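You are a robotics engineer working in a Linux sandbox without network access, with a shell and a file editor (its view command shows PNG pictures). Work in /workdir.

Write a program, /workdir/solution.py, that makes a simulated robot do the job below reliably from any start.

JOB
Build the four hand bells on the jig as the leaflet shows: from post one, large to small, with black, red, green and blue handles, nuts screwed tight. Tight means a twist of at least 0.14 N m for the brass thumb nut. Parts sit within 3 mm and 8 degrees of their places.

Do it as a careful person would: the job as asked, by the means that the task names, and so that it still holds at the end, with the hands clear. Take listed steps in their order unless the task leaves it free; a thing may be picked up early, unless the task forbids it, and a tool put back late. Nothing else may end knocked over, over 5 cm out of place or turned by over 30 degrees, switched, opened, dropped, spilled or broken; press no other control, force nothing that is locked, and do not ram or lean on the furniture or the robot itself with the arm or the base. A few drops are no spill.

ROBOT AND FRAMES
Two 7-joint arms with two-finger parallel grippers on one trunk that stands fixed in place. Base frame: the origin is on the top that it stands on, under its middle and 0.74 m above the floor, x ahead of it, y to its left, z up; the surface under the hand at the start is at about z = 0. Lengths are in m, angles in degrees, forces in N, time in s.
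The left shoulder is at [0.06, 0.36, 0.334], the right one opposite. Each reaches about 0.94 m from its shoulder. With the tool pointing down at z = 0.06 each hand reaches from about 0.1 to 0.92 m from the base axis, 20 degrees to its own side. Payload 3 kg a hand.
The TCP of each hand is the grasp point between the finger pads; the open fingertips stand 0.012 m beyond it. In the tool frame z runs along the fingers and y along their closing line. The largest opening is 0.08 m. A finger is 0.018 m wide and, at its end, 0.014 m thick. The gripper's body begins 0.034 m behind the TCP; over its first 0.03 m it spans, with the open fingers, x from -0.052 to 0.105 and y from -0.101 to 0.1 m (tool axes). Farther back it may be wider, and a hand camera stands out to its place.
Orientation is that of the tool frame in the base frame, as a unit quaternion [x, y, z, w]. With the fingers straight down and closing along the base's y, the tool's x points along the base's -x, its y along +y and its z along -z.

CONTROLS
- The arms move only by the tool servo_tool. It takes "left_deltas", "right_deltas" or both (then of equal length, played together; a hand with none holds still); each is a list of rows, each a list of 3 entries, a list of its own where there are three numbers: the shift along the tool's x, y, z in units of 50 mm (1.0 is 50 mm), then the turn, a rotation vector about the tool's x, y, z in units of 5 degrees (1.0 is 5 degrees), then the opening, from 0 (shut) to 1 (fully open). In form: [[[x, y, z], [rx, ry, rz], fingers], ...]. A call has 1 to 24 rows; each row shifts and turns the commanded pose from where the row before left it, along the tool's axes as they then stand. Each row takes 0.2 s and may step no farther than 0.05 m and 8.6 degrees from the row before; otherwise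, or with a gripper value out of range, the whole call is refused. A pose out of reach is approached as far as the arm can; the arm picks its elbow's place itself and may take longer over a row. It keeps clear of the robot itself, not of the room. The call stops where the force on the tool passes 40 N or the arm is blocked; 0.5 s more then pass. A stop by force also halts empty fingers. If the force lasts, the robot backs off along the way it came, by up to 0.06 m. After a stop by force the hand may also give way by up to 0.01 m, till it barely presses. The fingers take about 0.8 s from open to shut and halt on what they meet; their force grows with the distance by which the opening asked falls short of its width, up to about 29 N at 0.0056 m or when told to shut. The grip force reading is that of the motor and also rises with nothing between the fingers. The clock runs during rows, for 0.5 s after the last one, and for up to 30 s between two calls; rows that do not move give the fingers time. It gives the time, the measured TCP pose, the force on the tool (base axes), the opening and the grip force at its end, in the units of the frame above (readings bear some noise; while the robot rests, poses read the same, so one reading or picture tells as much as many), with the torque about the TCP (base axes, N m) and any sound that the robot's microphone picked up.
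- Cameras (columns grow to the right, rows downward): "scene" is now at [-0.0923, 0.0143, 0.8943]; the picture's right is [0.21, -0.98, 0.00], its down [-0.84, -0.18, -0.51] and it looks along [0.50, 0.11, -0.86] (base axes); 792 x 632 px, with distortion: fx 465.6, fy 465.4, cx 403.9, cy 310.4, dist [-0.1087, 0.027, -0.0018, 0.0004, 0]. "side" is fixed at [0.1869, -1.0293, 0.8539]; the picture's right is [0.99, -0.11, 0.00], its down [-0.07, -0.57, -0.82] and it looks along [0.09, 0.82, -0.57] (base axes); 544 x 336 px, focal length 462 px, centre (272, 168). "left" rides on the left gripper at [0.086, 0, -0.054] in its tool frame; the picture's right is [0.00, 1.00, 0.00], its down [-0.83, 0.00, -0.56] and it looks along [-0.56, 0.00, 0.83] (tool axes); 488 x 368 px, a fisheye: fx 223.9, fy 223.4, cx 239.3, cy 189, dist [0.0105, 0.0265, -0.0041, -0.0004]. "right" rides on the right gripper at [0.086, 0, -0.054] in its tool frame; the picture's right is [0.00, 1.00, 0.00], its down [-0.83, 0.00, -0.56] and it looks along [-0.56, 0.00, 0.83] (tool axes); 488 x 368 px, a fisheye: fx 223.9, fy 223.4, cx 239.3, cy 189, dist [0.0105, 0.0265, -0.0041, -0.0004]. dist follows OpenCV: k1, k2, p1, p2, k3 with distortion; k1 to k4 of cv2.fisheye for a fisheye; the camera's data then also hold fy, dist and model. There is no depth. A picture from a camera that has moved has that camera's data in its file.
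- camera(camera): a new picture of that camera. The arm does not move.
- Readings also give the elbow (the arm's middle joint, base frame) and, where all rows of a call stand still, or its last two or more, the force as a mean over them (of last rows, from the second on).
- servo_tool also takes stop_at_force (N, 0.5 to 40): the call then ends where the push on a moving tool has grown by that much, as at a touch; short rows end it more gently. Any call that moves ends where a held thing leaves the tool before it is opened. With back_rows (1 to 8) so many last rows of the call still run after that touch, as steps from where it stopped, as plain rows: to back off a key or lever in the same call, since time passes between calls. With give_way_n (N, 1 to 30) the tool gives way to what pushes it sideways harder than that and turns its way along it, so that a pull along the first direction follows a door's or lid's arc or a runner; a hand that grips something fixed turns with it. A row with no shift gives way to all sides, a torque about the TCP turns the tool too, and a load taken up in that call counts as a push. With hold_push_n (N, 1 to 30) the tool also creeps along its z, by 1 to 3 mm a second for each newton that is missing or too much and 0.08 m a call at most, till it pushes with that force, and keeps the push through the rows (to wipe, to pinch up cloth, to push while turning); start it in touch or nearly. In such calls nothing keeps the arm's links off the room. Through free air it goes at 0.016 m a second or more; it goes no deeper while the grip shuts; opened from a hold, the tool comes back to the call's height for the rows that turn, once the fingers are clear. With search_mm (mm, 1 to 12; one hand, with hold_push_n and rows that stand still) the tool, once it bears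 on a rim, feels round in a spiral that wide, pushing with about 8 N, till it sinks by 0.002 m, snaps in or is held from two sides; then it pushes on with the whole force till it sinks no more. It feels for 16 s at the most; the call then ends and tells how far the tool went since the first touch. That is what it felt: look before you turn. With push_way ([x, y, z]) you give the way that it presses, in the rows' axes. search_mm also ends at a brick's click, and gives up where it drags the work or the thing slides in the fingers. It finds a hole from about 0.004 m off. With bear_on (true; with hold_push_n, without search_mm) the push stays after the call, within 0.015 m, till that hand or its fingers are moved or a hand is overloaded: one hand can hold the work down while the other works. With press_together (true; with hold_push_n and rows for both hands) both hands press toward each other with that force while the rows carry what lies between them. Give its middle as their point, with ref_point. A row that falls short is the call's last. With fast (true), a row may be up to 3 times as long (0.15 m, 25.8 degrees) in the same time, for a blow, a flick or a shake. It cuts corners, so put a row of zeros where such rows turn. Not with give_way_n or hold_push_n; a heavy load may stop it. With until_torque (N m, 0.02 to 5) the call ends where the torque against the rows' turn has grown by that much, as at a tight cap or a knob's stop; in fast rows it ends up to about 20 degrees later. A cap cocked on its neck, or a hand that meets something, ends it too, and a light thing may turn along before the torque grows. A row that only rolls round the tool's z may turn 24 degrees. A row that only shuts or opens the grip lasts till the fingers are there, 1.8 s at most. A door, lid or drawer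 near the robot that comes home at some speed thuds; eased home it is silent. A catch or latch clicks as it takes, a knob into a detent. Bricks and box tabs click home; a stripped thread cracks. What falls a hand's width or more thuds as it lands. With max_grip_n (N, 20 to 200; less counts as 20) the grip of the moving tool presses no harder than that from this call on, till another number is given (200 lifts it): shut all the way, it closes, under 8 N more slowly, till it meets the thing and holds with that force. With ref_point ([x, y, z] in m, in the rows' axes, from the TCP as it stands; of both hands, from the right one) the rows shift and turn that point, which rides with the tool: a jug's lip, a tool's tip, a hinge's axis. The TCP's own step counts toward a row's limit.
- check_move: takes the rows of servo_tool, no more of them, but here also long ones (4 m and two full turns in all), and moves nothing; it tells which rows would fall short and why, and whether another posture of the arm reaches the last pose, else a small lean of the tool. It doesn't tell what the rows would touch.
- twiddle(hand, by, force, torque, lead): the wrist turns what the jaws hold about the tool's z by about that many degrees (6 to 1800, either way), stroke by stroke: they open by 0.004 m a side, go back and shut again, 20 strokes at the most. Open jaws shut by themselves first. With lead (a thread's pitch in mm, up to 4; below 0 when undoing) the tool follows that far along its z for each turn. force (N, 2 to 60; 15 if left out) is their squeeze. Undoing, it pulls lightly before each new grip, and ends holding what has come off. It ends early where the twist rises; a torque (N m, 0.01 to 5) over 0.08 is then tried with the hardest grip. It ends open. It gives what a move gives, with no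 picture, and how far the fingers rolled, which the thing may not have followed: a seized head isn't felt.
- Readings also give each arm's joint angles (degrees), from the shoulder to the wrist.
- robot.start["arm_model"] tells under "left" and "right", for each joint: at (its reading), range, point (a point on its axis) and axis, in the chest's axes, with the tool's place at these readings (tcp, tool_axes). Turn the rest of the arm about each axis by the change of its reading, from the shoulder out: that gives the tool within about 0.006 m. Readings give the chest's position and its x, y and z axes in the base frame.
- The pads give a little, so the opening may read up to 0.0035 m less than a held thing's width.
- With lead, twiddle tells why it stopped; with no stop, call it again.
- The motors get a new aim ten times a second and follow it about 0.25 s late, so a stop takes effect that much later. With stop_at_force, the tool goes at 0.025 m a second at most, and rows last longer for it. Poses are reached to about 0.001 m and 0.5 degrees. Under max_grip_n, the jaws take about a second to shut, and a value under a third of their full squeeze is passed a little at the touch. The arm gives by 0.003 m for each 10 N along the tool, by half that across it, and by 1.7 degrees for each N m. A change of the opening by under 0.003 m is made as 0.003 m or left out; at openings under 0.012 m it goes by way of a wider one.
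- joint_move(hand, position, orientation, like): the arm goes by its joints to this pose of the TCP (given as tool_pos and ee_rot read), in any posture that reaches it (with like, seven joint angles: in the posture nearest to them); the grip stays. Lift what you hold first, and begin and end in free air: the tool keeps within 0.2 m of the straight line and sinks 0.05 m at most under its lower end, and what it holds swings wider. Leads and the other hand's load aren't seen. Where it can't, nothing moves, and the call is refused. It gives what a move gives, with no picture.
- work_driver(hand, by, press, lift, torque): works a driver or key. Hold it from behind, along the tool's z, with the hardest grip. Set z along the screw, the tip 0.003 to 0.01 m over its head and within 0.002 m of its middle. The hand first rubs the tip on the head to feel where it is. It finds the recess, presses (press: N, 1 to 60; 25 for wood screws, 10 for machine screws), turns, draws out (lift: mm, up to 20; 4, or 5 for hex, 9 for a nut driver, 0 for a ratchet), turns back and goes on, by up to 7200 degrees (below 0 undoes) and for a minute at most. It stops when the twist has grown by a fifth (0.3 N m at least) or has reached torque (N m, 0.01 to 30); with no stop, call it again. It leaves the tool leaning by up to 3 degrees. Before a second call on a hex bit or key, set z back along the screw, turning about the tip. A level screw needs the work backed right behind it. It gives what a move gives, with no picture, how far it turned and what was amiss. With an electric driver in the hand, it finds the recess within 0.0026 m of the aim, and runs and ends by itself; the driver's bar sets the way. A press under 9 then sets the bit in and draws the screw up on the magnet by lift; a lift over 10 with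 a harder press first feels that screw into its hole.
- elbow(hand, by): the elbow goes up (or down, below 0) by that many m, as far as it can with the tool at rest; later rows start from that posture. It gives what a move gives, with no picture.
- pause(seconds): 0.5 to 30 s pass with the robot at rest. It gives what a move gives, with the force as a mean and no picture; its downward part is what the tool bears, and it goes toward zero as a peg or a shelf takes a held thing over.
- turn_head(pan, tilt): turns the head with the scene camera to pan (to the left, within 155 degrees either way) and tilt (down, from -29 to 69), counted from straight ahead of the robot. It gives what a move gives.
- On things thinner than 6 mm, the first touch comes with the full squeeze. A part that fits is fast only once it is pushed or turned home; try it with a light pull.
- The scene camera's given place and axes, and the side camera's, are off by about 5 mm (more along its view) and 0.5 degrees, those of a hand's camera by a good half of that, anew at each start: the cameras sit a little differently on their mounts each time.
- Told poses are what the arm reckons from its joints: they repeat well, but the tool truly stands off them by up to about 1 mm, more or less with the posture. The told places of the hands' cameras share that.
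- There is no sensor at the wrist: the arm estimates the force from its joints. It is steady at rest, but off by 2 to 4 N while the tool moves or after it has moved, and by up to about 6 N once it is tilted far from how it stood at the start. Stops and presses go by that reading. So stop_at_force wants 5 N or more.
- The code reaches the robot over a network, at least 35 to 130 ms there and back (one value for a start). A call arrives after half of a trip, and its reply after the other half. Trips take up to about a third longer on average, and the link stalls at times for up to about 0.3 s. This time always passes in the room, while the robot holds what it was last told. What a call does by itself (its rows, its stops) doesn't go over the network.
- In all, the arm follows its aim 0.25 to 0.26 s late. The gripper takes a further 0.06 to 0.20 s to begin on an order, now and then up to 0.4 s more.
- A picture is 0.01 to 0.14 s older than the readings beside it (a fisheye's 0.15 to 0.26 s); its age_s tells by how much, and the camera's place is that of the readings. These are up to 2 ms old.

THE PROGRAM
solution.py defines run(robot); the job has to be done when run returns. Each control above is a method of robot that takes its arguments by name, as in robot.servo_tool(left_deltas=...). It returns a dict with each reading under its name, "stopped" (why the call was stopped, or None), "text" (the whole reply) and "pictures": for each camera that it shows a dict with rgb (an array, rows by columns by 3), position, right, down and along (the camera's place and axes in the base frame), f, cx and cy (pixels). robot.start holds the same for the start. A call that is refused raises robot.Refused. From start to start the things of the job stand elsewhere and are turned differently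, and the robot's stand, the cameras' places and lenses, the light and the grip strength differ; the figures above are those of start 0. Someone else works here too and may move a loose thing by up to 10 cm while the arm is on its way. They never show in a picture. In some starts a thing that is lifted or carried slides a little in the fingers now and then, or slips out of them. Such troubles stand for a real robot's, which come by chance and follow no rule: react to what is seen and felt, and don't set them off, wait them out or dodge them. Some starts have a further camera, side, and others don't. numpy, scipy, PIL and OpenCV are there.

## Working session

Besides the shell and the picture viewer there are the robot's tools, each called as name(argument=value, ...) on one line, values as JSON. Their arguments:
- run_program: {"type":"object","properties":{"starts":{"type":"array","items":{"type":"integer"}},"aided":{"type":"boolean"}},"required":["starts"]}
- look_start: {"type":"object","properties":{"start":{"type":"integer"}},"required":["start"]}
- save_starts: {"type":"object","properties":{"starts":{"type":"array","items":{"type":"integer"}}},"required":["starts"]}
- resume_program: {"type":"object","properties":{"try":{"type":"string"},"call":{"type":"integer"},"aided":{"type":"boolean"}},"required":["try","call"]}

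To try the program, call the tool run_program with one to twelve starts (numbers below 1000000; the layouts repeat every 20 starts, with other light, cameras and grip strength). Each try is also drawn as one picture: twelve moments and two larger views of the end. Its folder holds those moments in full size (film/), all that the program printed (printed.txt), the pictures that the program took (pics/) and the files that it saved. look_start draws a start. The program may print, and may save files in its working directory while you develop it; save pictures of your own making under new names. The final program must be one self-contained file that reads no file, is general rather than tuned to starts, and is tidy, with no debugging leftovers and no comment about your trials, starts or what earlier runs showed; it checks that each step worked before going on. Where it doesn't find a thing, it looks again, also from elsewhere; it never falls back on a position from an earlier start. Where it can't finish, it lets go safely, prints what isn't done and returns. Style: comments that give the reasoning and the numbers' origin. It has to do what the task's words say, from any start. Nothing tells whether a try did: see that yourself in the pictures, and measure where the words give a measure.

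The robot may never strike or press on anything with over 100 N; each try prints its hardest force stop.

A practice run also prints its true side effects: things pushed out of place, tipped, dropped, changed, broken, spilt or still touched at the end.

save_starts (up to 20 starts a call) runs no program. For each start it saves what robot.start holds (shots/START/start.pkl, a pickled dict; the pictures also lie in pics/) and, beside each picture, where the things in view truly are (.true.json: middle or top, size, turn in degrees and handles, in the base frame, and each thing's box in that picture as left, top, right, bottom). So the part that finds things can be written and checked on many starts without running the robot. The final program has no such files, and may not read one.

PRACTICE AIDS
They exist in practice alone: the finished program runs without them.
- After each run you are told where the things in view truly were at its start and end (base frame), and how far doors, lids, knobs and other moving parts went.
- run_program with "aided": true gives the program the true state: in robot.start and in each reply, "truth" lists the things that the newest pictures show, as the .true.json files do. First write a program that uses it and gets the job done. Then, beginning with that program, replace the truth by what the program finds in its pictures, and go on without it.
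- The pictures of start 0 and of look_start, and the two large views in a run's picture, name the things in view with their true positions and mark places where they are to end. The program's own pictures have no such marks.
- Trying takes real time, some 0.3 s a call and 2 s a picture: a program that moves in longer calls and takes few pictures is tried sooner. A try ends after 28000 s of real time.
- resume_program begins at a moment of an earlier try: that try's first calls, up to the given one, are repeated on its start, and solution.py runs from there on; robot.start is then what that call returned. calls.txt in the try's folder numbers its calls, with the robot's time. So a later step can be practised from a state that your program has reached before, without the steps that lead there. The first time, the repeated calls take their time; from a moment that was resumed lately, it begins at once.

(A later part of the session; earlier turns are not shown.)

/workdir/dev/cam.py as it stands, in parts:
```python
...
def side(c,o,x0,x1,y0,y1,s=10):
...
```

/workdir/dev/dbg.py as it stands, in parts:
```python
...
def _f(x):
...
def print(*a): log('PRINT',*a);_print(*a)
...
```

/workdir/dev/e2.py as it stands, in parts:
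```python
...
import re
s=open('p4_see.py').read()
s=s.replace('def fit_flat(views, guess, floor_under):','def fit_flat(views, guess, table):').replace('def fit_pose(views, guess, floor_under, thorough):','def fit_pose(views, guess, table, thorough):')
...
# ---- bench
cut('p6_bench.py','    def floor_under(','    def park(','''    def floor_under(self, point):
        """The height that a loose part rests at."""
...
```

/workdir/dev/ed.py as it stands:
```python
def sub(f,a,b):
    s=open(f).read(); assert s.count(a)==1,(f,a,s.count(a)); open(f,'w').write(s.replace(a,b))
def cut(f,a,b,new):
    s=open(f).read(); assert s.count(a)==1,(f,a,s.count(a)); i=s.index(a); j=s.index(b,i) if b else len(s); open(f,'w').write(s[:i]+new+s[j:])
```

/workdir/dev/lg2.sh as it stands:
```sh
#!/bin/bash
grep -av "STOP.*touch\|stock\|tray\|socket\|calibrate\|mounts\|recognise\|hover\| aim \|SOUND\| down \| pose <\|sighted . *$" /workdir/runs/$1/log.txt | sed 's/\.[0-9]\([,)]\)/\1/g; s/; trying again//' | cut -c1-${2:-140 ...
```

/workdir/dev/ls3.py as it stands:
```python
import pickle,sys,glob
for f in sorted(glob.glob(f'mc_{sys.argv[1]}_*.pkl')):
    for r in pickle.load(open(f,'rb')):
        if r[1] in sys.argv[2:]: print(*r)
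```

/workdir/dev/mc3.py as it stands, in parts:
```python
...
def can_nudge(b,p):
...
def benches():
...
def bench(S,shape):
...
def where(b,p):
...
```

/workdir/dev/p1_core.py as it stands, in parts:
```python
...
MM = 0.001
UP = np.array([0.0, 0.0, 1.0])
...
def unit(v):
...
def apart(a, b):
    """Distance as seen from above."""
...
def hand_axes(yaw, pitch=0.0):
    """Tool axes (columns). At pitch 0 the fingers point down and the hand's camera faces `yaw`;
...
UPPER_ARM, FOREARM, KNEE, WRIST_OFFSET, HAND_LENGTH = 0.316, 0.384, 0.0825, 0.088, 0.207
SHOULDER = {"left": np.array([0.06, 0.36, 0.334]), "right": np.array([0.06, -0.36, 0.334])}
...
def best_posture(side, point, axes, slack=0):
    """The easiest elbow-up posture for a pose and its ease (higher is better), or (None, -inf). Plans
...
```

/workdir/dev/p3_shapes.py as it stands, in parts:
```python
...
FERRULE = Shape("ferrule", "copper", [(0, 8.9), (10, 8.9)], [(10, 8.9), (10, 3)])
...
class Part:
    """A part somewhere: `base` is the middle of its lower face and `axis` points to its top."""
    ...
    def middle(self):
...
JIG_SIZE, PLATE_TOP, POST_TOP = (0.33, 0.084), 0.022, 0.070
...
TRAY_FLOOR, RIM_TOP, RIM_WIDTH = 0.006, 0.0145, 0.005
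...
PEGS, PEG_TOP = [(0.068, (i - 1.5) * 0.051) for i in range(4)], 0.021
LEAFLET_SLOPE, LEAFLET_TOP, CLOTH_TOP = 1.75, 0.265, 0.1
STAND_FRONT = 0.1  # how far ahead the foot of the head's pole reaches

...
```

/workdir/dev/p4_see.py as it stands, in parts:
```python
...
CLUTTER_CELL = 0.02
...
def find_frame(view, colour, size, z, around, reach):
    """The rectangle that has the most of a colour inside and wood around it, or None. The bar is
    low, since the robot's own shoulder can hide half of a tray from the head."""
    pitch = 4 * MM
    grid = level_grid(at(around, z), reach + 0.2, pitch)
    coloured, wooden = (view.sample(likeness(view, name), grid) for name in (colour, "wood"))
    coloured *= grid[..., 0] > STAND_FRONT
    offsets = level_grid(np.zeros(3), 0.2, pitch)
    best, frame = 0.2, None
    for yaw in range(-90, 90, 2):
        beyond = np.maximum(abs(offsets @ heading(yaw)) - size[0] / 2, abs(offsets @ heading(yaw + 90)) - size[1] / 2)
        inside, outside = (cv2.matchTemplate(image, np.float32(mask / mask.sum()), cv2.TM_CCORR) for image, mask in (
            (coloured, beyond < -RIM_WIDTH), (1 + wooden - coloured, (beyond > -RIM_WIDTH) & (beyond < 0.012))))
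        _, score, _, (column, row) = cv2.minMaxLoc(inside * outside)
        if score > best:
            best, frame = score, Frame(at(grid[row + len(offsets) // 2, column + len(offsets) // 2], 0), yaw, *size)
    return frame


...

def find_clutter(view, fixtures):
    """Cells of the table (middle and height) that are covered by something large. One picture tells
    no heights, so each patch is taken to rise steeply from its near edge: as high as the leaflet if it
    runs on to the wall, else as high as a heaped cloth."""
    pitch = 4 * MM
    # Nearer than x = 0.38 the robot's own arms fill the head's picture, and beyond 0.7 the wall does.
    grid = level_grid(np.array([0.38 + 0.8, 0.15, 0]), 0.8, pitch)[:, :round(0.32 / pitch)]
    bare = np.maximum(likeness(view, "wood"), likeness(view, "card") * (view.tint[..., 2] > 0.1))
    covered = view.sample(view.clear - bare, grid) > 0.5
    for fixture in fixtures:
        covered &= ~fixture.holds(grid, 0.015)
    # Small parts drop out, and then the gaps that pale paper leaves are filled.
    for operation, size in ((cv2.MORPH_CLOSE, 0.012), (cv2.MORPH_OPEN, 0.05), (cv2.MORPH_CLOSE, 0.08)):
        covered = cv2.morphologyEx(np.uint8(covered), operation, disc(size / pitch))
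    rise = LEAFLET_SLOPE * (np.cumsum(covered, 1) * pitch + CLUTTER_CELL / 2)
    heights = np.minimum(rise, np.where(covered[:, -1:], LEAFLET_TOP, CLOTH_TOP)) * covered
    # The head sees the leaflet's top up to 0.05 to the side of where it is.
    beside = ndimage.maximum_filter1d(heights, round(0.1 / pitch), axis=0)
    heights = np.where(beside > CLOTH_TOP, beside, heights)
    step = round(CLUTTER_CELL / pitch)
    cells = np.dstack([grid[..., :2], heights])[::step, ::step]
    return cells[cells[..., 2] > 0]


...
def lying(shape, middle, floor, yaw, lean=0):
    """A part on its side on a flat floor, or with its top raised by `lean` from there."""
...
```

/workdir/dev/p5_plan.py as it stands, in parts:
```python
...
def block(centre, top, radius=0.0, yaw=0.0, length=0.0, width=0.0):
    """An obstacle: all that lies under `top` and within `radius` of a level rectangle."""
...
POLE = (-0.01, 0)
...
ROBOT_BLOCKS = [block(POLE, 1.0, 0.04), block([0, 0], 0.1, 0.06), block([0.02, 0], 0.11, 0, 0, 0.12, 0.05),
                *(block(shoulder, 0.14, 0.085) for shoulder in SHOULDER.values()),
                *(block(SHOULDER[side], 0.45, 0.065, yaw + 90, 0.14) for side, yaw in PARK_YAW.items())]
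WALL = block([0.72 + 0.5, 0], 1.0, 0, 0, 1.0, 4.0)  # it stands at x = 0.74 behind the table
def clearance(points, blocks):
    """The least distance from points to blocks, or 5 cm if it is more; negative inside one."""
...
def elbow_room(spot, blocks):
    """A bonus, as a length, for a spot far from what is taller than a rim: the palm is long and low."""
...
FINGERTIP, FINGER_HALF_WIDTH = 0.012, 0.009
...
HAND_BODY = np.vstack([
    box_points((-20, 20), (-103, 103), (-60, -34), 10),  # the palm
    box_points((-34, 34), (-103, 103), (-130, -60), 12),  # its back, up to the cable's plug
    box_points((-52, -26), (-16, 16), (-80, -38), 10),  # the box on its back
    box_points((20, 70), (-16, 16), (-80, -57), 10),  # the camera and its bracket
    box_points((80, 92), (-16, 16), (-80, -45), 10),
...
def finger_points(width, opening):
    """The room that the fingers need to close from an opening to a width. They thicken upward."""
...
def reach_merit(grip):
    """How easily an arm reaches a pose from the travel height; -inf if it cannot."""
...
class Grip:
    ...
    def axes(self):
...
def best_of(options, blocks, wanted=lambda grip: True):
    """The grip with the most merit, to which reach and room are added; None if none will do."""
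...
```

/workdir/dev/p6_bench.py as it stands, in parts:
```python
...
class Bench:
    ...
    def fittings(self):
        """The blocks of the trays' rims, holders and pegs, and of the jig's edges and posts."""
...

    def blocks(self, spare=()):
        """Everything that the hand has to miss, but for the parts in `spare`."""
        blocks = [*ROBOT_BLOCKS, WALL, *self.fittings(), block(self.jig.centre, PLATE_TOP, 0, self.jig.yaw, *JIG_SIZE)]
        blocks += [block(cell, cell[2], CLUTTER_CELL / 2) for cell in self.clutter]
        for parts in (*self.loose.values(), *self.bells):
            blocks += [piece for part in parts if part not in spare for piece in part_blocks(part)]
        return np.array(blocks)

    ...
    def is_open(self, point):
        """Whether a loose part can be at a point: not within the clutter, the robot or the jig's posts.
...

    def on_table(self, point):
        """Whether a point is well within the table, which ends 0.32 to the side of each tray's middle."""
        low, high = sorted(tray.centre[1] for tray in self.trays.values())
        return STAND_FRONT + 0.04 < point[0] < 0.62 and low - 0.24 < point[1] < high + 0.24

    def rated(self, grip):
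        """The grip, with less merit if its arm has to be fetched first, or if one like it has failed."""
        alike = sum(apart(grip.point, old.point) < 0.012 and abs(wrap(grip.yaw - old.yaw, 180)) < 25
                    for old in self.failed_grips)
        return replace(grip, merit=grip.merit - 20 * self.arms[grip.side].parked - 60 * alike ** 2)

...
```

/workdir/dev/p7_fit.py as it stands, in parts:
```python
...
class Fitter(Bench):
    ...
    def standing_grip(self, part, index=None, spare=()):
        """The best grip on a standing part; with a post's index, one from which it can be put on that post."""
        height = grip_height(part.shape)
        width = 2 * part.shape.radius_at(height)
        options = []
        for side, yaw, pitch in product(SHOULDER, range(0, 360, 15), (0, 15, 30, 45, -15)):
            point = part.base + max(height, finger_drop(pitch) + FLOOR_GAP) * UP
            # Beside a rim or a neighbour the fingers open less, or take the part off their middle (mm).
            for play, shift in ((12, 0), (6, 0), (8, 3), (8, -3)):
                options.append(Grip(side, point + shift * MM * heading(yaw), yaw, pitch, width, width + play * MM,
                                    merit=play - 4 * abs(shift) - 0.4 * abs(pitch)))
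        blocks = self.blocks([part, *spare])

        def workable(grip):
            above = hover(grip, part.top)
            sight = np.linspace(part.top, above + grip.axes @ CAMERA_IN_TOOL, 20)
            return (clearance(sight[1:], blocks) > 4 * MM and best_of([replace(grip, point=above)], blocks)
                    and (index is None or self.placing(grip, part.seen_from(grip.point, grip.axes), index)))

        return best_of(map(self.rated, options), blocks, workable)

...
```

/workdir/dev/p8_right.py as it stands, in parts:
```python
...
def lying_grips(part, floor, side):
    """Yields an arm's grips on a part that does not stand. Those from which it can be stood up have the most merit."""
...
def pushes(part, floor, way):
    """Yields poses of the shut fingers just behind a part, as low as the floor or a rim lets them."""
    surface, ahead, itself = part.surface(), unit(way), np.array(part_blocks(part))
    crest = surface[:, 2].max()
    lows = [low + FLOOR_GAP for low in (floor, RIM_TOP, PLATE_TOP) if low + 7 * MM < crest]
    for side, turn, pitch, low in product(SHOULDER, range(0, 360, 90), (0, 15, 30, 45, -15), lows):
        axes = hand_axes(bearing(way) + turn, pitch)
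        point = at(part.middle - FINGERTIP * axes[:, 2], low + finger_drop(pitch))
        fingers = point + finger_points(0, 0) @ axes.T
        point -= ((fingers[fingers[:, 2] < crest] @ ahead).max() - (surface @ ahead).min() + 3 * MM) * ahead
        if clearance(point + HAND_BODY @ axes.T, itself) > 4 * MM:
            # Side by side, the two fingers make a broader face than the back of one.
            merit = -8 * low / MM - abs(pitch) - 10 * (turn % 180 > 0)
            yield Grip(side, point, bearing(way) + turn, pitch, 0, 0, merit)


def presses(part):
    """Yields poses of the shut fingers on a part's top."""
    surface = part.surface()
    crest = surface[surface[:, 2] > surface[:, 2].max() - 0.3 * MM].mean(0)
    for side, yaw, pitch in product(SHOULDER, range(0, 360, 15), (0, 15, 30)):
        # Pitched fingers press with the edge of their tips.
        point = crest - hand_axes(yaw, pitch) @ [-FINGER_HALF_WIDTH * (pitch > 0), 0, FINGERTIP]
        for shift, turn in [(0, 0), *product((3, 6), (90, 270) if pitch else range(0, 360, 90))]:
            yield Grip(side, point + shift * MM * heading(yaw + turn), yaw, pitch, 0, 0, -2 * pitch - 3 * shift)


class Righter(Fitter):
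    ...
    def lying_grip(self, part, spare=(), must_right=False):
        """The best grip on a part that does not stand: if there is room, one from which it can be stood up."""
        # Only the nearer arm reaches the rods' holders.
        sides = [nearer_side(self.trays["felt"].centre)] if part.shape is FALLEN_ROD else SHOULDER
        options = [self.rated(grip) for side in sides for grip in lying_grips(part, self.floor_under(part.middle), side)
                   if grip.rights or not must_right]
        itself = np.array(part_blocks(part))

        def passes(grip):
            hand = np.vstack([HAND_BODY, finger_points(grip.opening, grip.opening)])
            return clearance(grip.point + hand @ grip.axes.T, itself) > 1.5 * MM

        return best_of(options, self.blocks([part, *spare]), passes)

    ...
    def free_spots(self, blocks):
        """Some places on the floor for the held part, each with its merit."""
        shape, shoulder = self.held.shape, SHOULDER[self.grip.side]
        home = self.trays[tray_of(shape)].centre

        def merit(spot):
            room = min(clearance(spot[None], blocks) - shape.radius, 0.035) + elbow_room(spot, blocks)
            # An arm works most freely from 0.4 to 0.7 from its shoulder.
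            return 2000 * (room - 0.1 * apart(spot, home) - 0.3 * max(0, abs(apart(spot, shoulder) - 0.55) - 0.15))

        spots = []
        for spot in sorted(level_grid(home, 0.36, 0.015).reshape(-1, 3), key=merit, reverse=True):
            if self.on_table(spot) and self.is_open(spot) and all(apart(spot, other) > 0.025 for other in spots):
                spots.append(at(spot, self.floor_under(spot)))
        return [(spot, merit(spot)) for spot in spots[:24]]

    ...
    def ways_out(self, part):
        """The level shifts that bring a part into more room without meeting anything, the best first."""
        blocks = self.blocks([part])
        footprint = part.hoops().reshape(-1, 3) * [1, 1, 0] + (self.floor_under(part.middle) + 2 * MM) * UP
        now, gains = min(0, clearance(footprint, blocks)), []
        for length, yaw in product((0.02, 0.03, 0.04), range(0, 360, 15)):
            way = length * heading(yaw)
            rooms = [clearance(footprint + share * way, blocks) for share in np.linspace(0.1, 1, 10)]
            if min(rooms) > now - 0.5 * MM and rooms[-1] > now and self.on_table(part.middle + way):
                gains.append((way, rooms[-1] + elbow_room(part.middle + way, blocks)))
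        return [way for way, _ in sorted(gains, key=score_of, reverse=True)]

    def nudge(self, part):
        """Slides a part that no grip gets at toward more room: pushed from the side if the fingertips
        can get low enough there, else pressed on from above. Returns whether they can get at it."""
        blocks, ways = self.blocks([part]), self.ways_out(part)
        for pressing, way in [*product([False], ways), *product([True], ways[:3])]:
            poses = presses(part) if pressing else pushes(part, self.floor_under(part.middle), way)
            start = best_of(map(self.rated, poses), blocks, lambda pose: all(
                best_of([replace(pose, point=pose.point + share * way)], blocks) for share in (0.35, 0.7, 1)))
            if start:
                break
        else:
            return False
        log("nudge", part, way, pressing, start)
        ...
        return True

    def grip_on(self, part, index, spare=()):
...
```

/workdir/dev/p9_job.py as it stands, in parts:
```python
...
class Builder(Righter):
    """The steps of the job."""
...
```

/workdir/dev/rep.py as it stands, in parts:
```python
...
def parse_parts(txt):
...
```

View /workdir/dev/a.png

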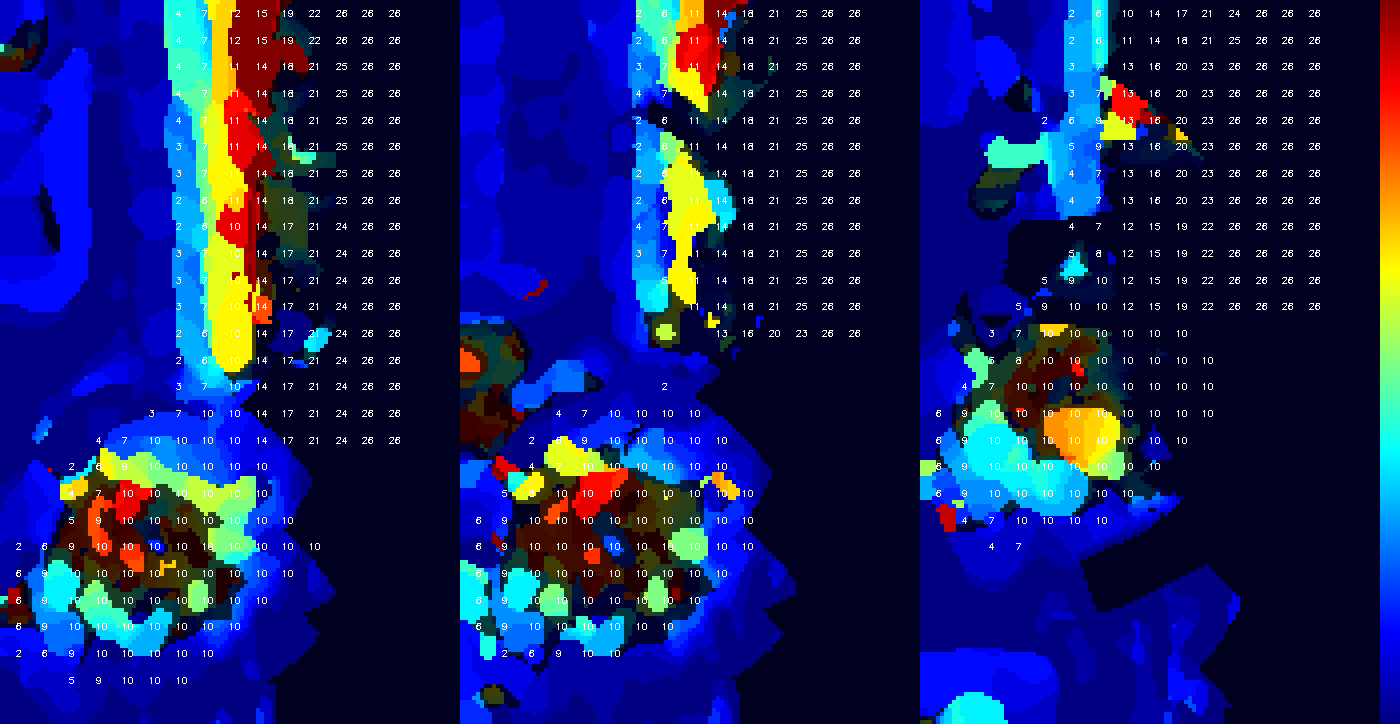

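```bash
cd /workdir/dev; cat > e1.py <<'E'
from ed import *
cut('p4_see.py','def find_clutter','    pitch = 4 * MM','''def find_clutter(view, fixtures):
    """Cells of the table (middle and height) that are covered by something large. One picture tells
    no heights, so a patch that runs on to the wall is taken to slope up from its near edge like the
    leaflet, and any other to rise as steeply from all sides, like the heaped cloth."""
''')
cut('p4_see.py','    rise = LEAFLET_SLOPE','    step = round(CLUTTER','''    leaflet = np.minimum(LEAFLET_SLOPE * np.cumsum(covered, 1) * pitch, LEAFLET_TOP) * covered * covered[:, -1:]
    heap = np.minimum(LEAFLET_SLOPE * ndimage.distance_transform_edt(covered) * pitch, CLOTH_TOP)
    # The head sees the leaflet's top up to 0.05 to the side of where it is.
    beside = ndimage.maximum_filter1d(leaflet, round(0.1 / pitch), axis=0)
    heights = np.where(beside > CLOTH_TOP, beside, np.maximum(leaflet, heap))
''')
sub('p3_shapes.py','= 1.75, 0.265, 0.1\n','= 1.75, 0.265, 0.12\n')
cut('p6_bench.py','    def blocks(self, spare=()):','        for parts in (*self.loose','''    def blocks(self, spare=(), feeling=False):
        """Everything that the hand has to miss, but for the parts in `spare`. The head's picture places
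        the clutter only to a centimetre, which is allowed for unless the hand is feeling its way down."""
        blocks = [*ROBOT_BLOCKS, WALL, *self.fittings(), block(self.jig.centre, PLATE_TOP, 0, self.jig.yaw, *JIG_SIZE)]
        allowance = 0 if feeling else 0.01 * LEAFLET_SLOPE
        blocks += [block(cell, min(cell[2] + allowance, LEAFLET_TOP), CLUTTER_CELL / 2) for cell in self.clutter]
''')
sub('p7_fit.py','(0, 15, 30, 45, -15)):','(0, 15, 30, 45, -15, -25)):')
sub('p7_fit.py','blocks = self.blocks([part, *spare])','blocks = self.blocks([part, *spare], feeling=True)')
sub('p8_right.py','best_of(options, self.blocks([part, *spare]), passes)','best_of(options, self.blocks([part, *spare], feeling=True), passes)')
sub('p8_right.py','blocks, ways = self.blocks([part]), self.ways_out(part)','blocks, ways = self.blocks([part], feeling=True), self.ways_out(part)')
sub('p8_right.py','(0, 15, 30, 45, -15), lows)','(0, 15, 30, 45, -15, -25), lows)')
sub('p8_right.py','''range(0, 360, 15), (0, 15, 30)):
        # Pitched fingers press with the edge of their tips.
        point = crest - hand_axes(yaw, pitch) @ [-FINGER_HALF_WIDTH * (pitch > 0), 0, FINGERTIP]''','''range(0, 360, 15), (0, 15, 30, 45, -15, -30)):
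        # Pitched fingers press with the edge of their tips.
        point = crest - hand_axes(yaw, pitch) @ [-FINGER_HALF_WIDTH * np.sign(pitch), 0, FINGERTIP]''')
sub('p8_right.py','-2 * pitch - 3 * shift','-2 * abs(pitch) - 3 * shift')
E
python e1.py; rm benches.pkl; export OMP_NUM_THREADS=1; python -c "
from mc3 import *
benches()"; cat > mcall.sh <<'E'
export OMP_NUM_THREADS=1
(for s in ferrule "large cup"; do python mc3.py $1 "$s" 100 $2; done > o1.txt 2>&1 & for s in nut "green handle"; do python mc3.py $1 "$s" 100 $2; done > o2.txt 2>&1; wait); cat o1.txt o2.txt; python ls3.py $1 none
E
bash mcall.sh b a
```

```text
ferrule 133s base:[1, 0, 0] clutter:[6, 0, 3] jig:[17, 1, 2] open:[13, 0, 0] plate:[8, 1, 1] pole:[1, 0, 2] tray:[40, 4, 0]
large cup 49s base:[0, 1, 0] clutter:[6, 1, 0] jig:[11, 1, 0] open:[13, 0, 1] plate:[7, 1, 0] tray:[57, 1, 0]
nut 265s clutter:[2, 2, 3] jig:[14, 1, 0] open:[12, 0, 0] plate:[8, 1, 1] pole:[3, 0, 0] tray:[49, 4, 0]
green handle 124s base:[1, 0, 3] clutter:[2, 3, 1] jig:[15, 1, 2] open:[13, 0, 0] plate:[2, 3, 0] pole:[2, 0, 0] tray:[49, 3, 0]
open none 19 38 large cup@(644.4,621.3,26.0)ax-45/102
base none 36 30 green handle@(7.6,-258.3,8.7)ax148/88
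jig none 51 30 green handle@(336.8,71.1,8.7)ax175/88
clutter none 53 37 green handle@(425.0,123.3,8.7)ax-118/88
jig none 56 30 green handle@(82.2,166.0,8.7)ax9/88
base none 59 38 green handle@(57.4,250.6,8.7)ax27/88
base none 85 29 green handle@(197.1,-334.7,8.7)ax162/88
clutter none 60 29 nut@(407.2,155.0,10.3)ax-25/90
clutter none 65 29 nut@(523.5,51.5,10.4)ax-136/90
clutter none 73 37 nut@(384.5,87.0,10.4)ax78/90
plate none 88 37 nut@(373.7,126.9,32.4)ax-96/90
clutter none 13 37 ferrule@(474.8,71.0,0.0)
plate none 30 29 ferrule@(277.9,105.3,30.9)ax-103/90
jig none 39 38 ferrule@(312.5,216.4,0.0)
clutter none 47 35 ferrule@(550.2,-50.2,8.9)ax-63/90
pole none 52 35 ferrule@(36.6,-70.2,8.9)ax98/90
clutter none 74 38 ferrule@(371.9,191.6,8.9)ax-14/90
jig none 79 38 ferrule@(310.4,144.5,8.9)ax134/90
pole none 87 35 ferrule@(49.4,-49.4,0.0)
```

```bash
cd /workdir/dev; cat > e1.py <<'E'
from ed import *
cut('p6_bench.py','    def on_table(self, point):','    def rated','''    def remoteness(self, point):
        """How far a point lies outside the part of the table that the arms reach well. The table ends
        0.32 to the side of each tray's middle."""
        low, high = sorted(tray.centre[1] for tray in self.trays.values())
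        return apart(point, np.clip(point[:2], (STAND_FRONT + 0.04, low - 0.24), (0.62, high + 0.24)))

''')
sub('p8_right.py','if self.on_table(spot) and self.is_open(spot) and all(apart(spot, other) > 0.025 for other in spots):','if not self.remoteness(spot) and self.is_open(spot) and all(apart(spot, other) > 0.025 for other in spots):')
sub('p8_right.py','''            if min(rooms) > now - 0.5 * MM and rooms[-1] > now and self.on_table(part.middle + way):
                gains.append((way, rooms[-1] + elbow_room(part.middle + way, blocks)))
''','''            inward = self.remoteness(part.middle) - self.remoteness(part.middle + way)
            if min(rooms) > now - 0.5 * MM and rooms[-1] > now and inward >= 0:
                gains.append((way, rooms[-1] + elbow_room(part.middle + way, blocks) + inward))
''')
E
python e1.py; grep -n "on_table" p*.py; cat > x.py <<'E'
from mc3 import *
def log(*a): print(*map(_f,a))
import mc3,rep,lib
lib.log=log
B=benches()
for d,p in (('038_start38',Part(FERRULE,np.array([.497,-.067,0]),UP)),('038_start38',lying(FERRULE,np.array([.498,-.061,0]),0,-1)),('038_start37',parse_parts('red handle@(62,19,8)ax66/88')[0])):
    b=bench(B[d],p.shape);g=b.grip_on(p,3);print(_f(p),_f(g), None if g else can_nudge(b,p))
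E
python x.py; bash mcall.sh c b
```

```text
ferrule 102s base:[1, 0, 0] clutter:[6, 0, 3] jig:[17, 1, 2] open:[13, 0, 0] plate:[8, 1, 1] pole:[1, 0, 2] tray:[40, 4, 0]
large cup 34s base:[0, 1, 0] clutter:[6, 1, 0] jig:[11, 1, 0] open:[13, 1, 0] plate:[7, 1, 0] tray:[57, 1, 0]
nut 221s clutter:[2, 2, 3] jig:[14, 1, 0] open:[12, 0, 0] plate:[8, 1, 1] pole:[3, 0, 0] tray:[49, 4, 0]
green handle 116s base:[1, 1, 2] clutter:[2, 3, 1] jig:[15, 1, 2] open:[13, 0, 0] plate:[2, 3, 0] pole:[2, 0, 0] tray:[49, 3, 0]
jig none 51 30 green handle@(336.8,71.1,8.7)ax175/88
clutter none 53 37 green handle@(425.0,123.3,8.7)ax-118/88
jig none 56 30 green handle@(82.2,166.0,8.7)ax9/88
base none 59 38 green handle@(57.4,250.6,8.7)ax27/88
base none 85 29 green handle@(197.1,-334.7,8.7)ax162/88
clutter none 60 29 nut@(407.2,155.0,10.3)ax-25/90
clutter none 65 29 nut@(523.5,51.5,10.4)ax-136/90
clutter none 73 37 nut@(384.5,87.0,10.4)ax78/90
plate none 88 37 nut@(373.7,126.9,32.4)ax-96/90
clutter none 13 37 ferrule@(474.8,71.0,0.0)
plate none 30 29 ferrule@(277.9,105.3,30.9)ax-103/90
jig none 39 38 ferrule@(312.5,216.4,0.0)
clutter none 47 35 ferrule@(550.2,-50.2,8.9)ax-63/90
pole none 52 35 ferrule@(36.6,-70.2,8.9)ax98/90
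clutter none 74 38 ferrule@(371.9,191.6,8.9)ax-14/90
jig none 79 38 ferrule@(310.4,144.5,8.9)ax134/90
pole none 87 35 ferrule@(49.4,-49.4,0.0)Traceback (most recent call last):
  File "/workdir/dev/x.py", line 7, in <module>
    b=bench(B[d],p.shape);g=b.grip_on(p,3);print(_f(p),_f(g), None if g else can_nudge(b,p))
                                                 ^^
NameError: name '_f' is not defined. Did you mean: 'f'?
```

```bash
cd /workdir/dev; cat > x.py <<'E'
from mc3 import *
import mc3,lib
_f=mc3._f
lib.log=lambda *a: print(*map(_f,a))
B=benches()
for d,p in (('038_start38',Part(FERRULE,np.array([.497,-.067,0]),UP)),('038_start38',lying(FERRULE,np.array([.498,-.061,0]),0,-1)),('038_start37',parse_parts('red handle@(62,19,8)ax66/88')[0])):
    b=bench(B[d],p.shape);g=b.grip_on(p,3);print(_f(p),_f(g), None if g else can_nudge(b,p))
# why not, for the handle
blocks=b.blocks([p],feeling=True);print([ (w*1e3).round() for w in b.ways_out(p)][:5])
from collections import Counter
def why(g):
    f=clearance(g.point+finger_points(g.width,g.opening)@g.axes.T,blocks);body=g.point+HAND_BODY@g.axes.T
    return f,min(clearance(body,blocks),body[:,2].min()-TRAY_FLOOR)
for name,opts in (('grips',[g for s in SHOULDER for g in lying_grips(p,0,s)]),('press',list(presses(p)))):
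    C=Counter();ok=[]
    for g in opts:
        f,r=why(g);C[f>0,r>4*MM,reach_merit(g)>-math.inf]+=1
        if f>0 and r>4*MM: ok.append(g)
    print(name,C);print(sorted({(g.side[0],round(g.yaw)%360,g.pitch,best_posture(g.side,g.point,g.axes)[1]>-99,round(1e3*min(apart(l,POLE) for l in np.linspace(SHOULDER[g.side],g.point-HAND_LENGTH*g.axes[:,2],20)))) for g in ok}))
E
python x.py | sed 's/np.False_/F/g; s/np.True_/T/g'
```

```text
ferrule@(497.0,-67.0,0.0) <r (494.0,-67.0,15.4) y0 p-15 o8 m76> None
ferrule@(493.0,-60.9,8.9)ax-1/90 <l (493.7,-60.9,15.1) y-1 p-12 o8 m38> None
nudge red handle@(62.0,19.0,8.0)ax66/88 (34.6,20.0,0.0) True <r (77.5,58.0,34.4) y195 p-30 o0 m17>
red handle@(62.0,19.0,8.0)ax66/88 None True
[array([35., 20.,  0.]), array([40.,  0.,  0.]), array([39., 10.,  0.]), array([28., 28.,  0.]), array([ 39., -10.,   0.])]
grips Counter({(F, F, False): 613, (T, F, False): 248, (F, F, True): 161, (T, F, True): 18})
[]
press Counter({(T, F, False): 1215, (T, F, T): 159, (F, F, False): 124, (T, T, True): 52, (F, F, T): 42, (T, T, False): 40})
[('l', 0, 45, T, 234), ('l', 0, 45, T, 235), ('l', 0, 45, T, 236), ('l', 0, 45, T, 237), ('l', 0, 45, T, 239), ('l', 15, 30, T, 207), ('l', 15, 45, T, 247), ('l', 15, 45, T, 248), ('l', 15, 45, T, 249), ('l', 15, 45, T, 250), ('l', 30, 45, T, 255), ('l', 45, 45, False, 253), ('l', 45, 45, False, 254), ('l', 45, 45, T, 254), ('l', 60, 45, False, 247), ('l', 60, 45, False, 248), ('l', 60, 45, False, 249), ('l', 60, 45, False, 250), ('l', 75, 45, False, 237), ('l', 75, 45, False, 238), ('l', 75, 45, False, 239), ('l', 75, 45, False, 240), ('l', 75, 45, False, 241), ('l', 195, -30, T, 205), ('l', 195, -30, T, 206), ('l', 195, -30, T, 207), ('l', 210, -30, T, 208), ('l', 210, -30, T, 209), ('l', 225, -30, False, 207), ('l',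 240, -30, False, 201), ('l', 255, -30, False, 194), ('l', 255, -30, False, 195), ('l', 255, -30, False, 196), ('l', 255, -30, False, 197), ('r', 0, 45, T, 197), ('r', 0, 45, T, 198), ('r', 0, 45, T, 199), ('r', 0, 45, T, 200), ('r', 15, 30, T, 158), ('r', 15, 45, T, 185), ('r', 15, 45, T, 186), ('r', 15, 45, T, 187), ('r', 15, 45, T, 188), ('r', 15, 45, T, 189), ('r', 30, 45, T, 168), ('r', 30, 45, T, 169), ('r', 30, 45, T, 170), ('r', 30, 45, T, 172), ('r', 30, 45, T, 173), ('r', 45, 45, T, 148), ('r', 45, 45, T, 150), ('r', 45, 45, T, 151), ('r', 45, 45, T, 153), ('r', 45, 45, T, 154), ('r', 60, 45, T, 126), ('r', 60, 45, T, 128), ('r', 60, 45, T, 130), ('r', 60, 45, T, 132), ('r', 60, 45, T, 133), ('r', 75, 45, T, 103), ('r', 75, 45, T, 105), ('r', 75, 45, T, 107), ('r', 75, 45, T, 108), ('r', 75, 45, T, 110), ('r', 195, -30, T, 158), ('r', 195, -30, T, 159), ('r', 195, -30, T, 160), ('r', 195, -30, T, 161), ('r', 195, -30, T, 162), ('r', 210, -30, T, 146), ('r', 210, -30, T, 147), ('r', 210, -30, T, 149), ('r', 225, -30, T, 131), ('r', 225, -30, T, 133), ('r', 240, -30, T, 115), ('r', 255, -30, T, 99), ('r', 255, -30, T, 101), ('r', 255, -30, T, 103), ('r', 255, -30, T, 105)]
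```

```bash
cd /workdir/dev; cat > e1.py <<'E'
from ed import *
sub('p8_right.py','''        for pressing, way in [*product([False], ways), *product([True], ways[:3])]:
''','''        lengthwise = [way for way in ways if abs(unit(way) @ part.axis) > 0.9]  # crosswise, it rolls from under them
        for pressing, way in [*product([False], ways), *product([True], lengthwise[:3] + ways[:3])]:
''')
E
python e1.py; cat res.py; cat > extra.py <<'E'
_CAP[0]=260
_i=Builder.__init__
def _i2(self,r):
    _i(self,r);self.lost_at["red handle"]=np.array([0.2,0,0])
Builder.__init__=_i2
E
python mkres.py 038_start37 534 extra.py; sed -n 531,535p /workdir/runs/038_start37/calls.txt
```

```text
# ---- development only: go on from a resumed state
def _resume(self):
    S=_STATE
    fr=lambda t:Frame(np.array(t[0]),*t[1:])
    names={s.name:s for s in [ROD,*CUPS,FERRULE,*HANDLES,NUT]}
    self.jig=fr(S['jig']);self.trays={c:fr(t) for c,t in S['trays'].items()};self.clutter=np.array(S['clutter'])
    self.bells=[[Part(names[n],np.array(b),UP) for n,b in bell] for bell in S['bells']]
    self.tight=S['tight']
    for s,m in S['mounts'].items():
        a=self.arms[s];a.mount=np.array(m);a.parked=a.point[0]<-0.1
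    for step, shapes in enumerate(LEAFLET):
        for index, shape in enumerate(shapes):
            if len(self.bells[index]) == step:
                self.add(shape, index)
            if len(self.bells[index]) == len(LEAFLET) and not self.tight[index] and step==4:
                self.screw_down(index)
Builder.build=_resume
_ai=Arm.__init__
def _ai2(self,robot,side):
    robot.start.setdefault('arm_model',_STATE['arm_model']);_ai(self,robot,side)
Arm.__init__=_ai2
[4, 3, 3, 3] [False, False, False, False]
531 814.2 s servo_tool
532 816.2 s servo_tool
533 822.1 s joint_move
534 825.1 s joint_move
535 826.1 s servo_tool
```

resume_program(try="038_start37", call=540, aided=true)

```text
start 37: the program ran to its end; ended at 1295 s after 261 calls; force stops 0; side effects: none; picture: runs/039_start37/film.png
truly, at the start (base frame, m): hand bell jig middle [0.331, 0.193, 0.035], turned 90.0 degrees; clapper rod middle [0.43, 0.57, 0.078], turned -90.0 degrees; bell cup middle [0.35, 0.447, 0.031], turned 90.0 degrees; copper ferrule middle [0.346, -0.093, 0.011], turned 85.0 degrees; black bell handle middle [0.383, -0.143, 0.032], turned 26.0 degrees; clapper rod middle [0.43, 0.52, 0.078], turned -90.0 degrees; bell cup middle [0.26, 0.543, 0.029], turned 90.0 degrees; copper ferrule middle [0.272, -0.023, 0.011], turned -47.0 degrees; red bell handle middle [0.411, -0.05, 0.032], turned -42.0 degrees; clapper rod middle [0.43, 0.47, 0.078], turned -90.0 degrees; bell cup middle [0.35, 0.543, 0.027], turned 90.0 degrees; copper ferrule middle [0.411, 0.006, 0.005], turned -110.0 degrees; green bell handle middle [0.326, -0.143, 0.032], turned 91.0 degrees; clapper rod middle [0.43, 0.42, 0.078], turned -90.0 degrees; bell cup middle [0.279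, 0.473, 0.025], turned -171.0 degrees; copper ferrule middle [0.445, -0.23, 0.005], turned 0.0 degrees
truly, at the end (base frame, m): hand bell jig middle [0.331, 0.193, 0.035], turned 90.0 degrees; clapper rod middle [0.332, 0.311, 0.102], turned -90.0 degrees; bell cup middle [0.331, 0.076, 0.051], turned 45.0 degrees; copper ferrule middle [0.332, 0.154, 0.08], turned -137.0 degrees; black bell handle middle [0.332, 0.076, 0.111], turned 163.0 degrees; clapper rod middle [0.331, 0.232, 0.102], turned 0.0 degrees; bell cup middle [0.331, 0.155, 0.053], turned 0.0 degrees; copper ferrule middle [0.33, 0.076, 0.08], turned 131.0 degrees; red bell handle middle [0.332, 0.154, 0.111], turned 83.0 degrees; clapper rod middle [0.331, 0.154, 0.102], turned -90.0 degrees; bell cup middle [0.331, 0.232, 0.055], turned -74.0 degrees; copper ferrule middle [0.332, 0.232, 0.08], turned -64.0 degrees; green bell handle middle [0.332, 0.231, 0.111], turned 180.0 degrees; clapper rod middle [0.331, 0.076, 0.102], turned 180.0 degrees; bell cup middle [0.331, 0.31, 0.057], turned -154.0 degrees; copper ferrule middle [0.333, 0.31, 0.08], turned 150.0 degrees
Setback: the right arm was stopped: stopped in row 3 (right hand): the held thing left the tool; the commanded pose is now the measured one
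Setback: the right arm was stopped: stopped in row 3 (right hand): the held thing left the tool; the commanded pose is now the measured one
CALL CAP
```

```bash
cd /workdir/dev; ls; ./lg2.sh 039_start37 200 | tail -80
```

```text
a.png
aims.py
aimset.pkl
b.png
base0.py
base1.py
benches.pkl
bm.py
cam.py
cases_cup.pkl
cases_dle.pkl
cases_nut.pkl
cases_ule.pkl
dbg.py
dbg2.py
drop.py
e1.py
e2.py
e3.py
ed.py
exp.sh
extra.py
frames.pkl
kin.py
last_dev.py
lay.py
lg.sh
lg2.sh
lib.py
lint.py
ls3.py
mc.py
mc2.py
mc3.py
mc_a_cup.pkl
mc_a_dle.pkl
mc_a_nut.pkl
mc_a_ule.pkl
mc_b_cup.pkl
mc_b_dle.pkl
mc_b_nut.pkl
mc_b_ule.pkl
mc_c_cup.pkl
mc_c_dle.pkl
mc_c_nut.pkl
mc_c_ule.pkl
mcall.sh
mk.sh
mkres.py
o1.txt
o2.txt
old
p1_core.py
p2_fit.py
p3_shapes.py
p4_see.py
p5_plan.py
p6_bench.py
p7_fit.py
p8_right.py
p9_job.py
probe.py
rep.py
res.py
sheet.py
show.py
state.py
survey_body.py
t.py
t2.py
t3.py
t4.py
x.py
c26 p4 sighted 2 red handle@(61,19,8)ax66/88
c30 p5 closely 1 red handle@(61,19,8)ax66/88 red handle@(61,19,8)ax66/88 0.6093
c30 p5 chosen red handle@(61,19,8)ax66/88 None
c30 p5 nudge red handle@(61,19,8)ax66/88 (28,28,0) True <l (81,58,35) y0 p45 o0 m-3>
c35 p5 nudged (22,25,-0) [-7, -4, 20.5]
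c52 p7 sighted 1 red handle@(90,47,8)ax66/88
c62 p9 closely 2 red handle@(90,47,8)ax66/88 red handle@(85,43,8)ax66/88 0.6403
c62 p9 chosen red handle@(85,43,8)ax66/88 <r (99,67,15) y186 p-20 o45 m-33>
c69 p9 gap red handle@(85,43,8)ax66/88 0.0532 <r (99,67,15) y186 p-20 o45 m-33>
c70 p9 STOP servo_tool stopped in row 3 (right hand): the held thing left the tool; the comma
c70 p9 PRINT Setback: the right arm was stopped: stopped in row 3 (right hand): the held thing left the tool; the commanded pose is now the measured one
c95 p13 sighted 2 red handle@(55,95,8)ax-62/88
c99 p14 closely 1 red handle@(55,95,8)ax-62/88 red handle@(54,94,8)ax-60/88 0.6457
c99 p14 chosen red handle@(54,94,8)ax-60/88 <r (75,76,16) y30 p40 o40 m-56>
c116 p14 gap red handle@(54,94,8)ax-60/88 0.0518 <r (75,76,16) y30 p40 o40 m-56>
c117 p14 set_down <r (341,-59,27) y100 p0 o12 m121> red handle@(315,-65,15)ax9/88
c131 p16 sighted 0 red handle@(318,-68,14)ax12/88
c143 p19 closely 3 red handle@(318,-68,14)ax12/88 red handle@(317,-68,14)ax12/88 0.6422
c143 p19 chosen red handle@(317,-68,14)ax12/88 <r (359,-59,22) y192 p-30 o12 m284>
c150 p19 gap red handle@(317,-68,14)ax12/88 0.0199 <r (359,-59,22) y192 p-30 o12 m284>
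c151 p19 STOP servo_tool stopped in row 3 (right hand): the held thing left the tool; the comma
c151 p19 PRINT Setback: the right arm was stopped: stopped in row 3 (right hand): the held thing left the tool; the commanded pose is now the measured one
c159 p21 sighted 0 red handle@(314,-68,14)ax12/88
c171 p24 closely 3 red handle@(314,-68,14)ax12/88 red handle@(313,-68,14)ax12/88 0.6535
c171 p24 chosen red handle@(313,-68,14)ax12/88 <r (356,-59,22) y192 p-30 o12 m219>
c178 p24 gap red handle@(313,-68,14)ax12/88 0.0199 <r (356,-59,22) y192 p-30 o12 m219>
c179 p24 set_down <r (177,18,45) y80 p55 o12 m428> red handle@(176,14,0)ax-100/3
c193 p26 sighted 0 red handle@(177,14,0) red handle@(184,7,8)ax136/88
c193 p26 chosen red handle@(177,14,0) <r (177,14,40) y45 p0 o12 m117>
c201 p27 gap red handle@(177,14,0) 0.0213 <r (177,14,40) y45 p0 o12 m117>
c209 p28 peck 0 0 0 (0,0,0) 0.0213
c212 p28 peck 1.4000 0 0 (-1,0,-8) 0.0210
c225 p31 sighted 0 green handle@(327,-143,6)
c225 p31 chosen green handle@(327,-143,6) <r (327,-143,46) y45 p0 o12 m112>
c234 p32 gap green handle@(327,-143,6) 0.0204 <r (327,-143,46) y45 p0 o12 m112>
c244 p33 peck 0 0 0 (0,0,0) 0.0204
c248 p33 peck 1.4000 0 0 (-1,0,-9) 0.0204
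c261 p35 cpu 42.5072
```

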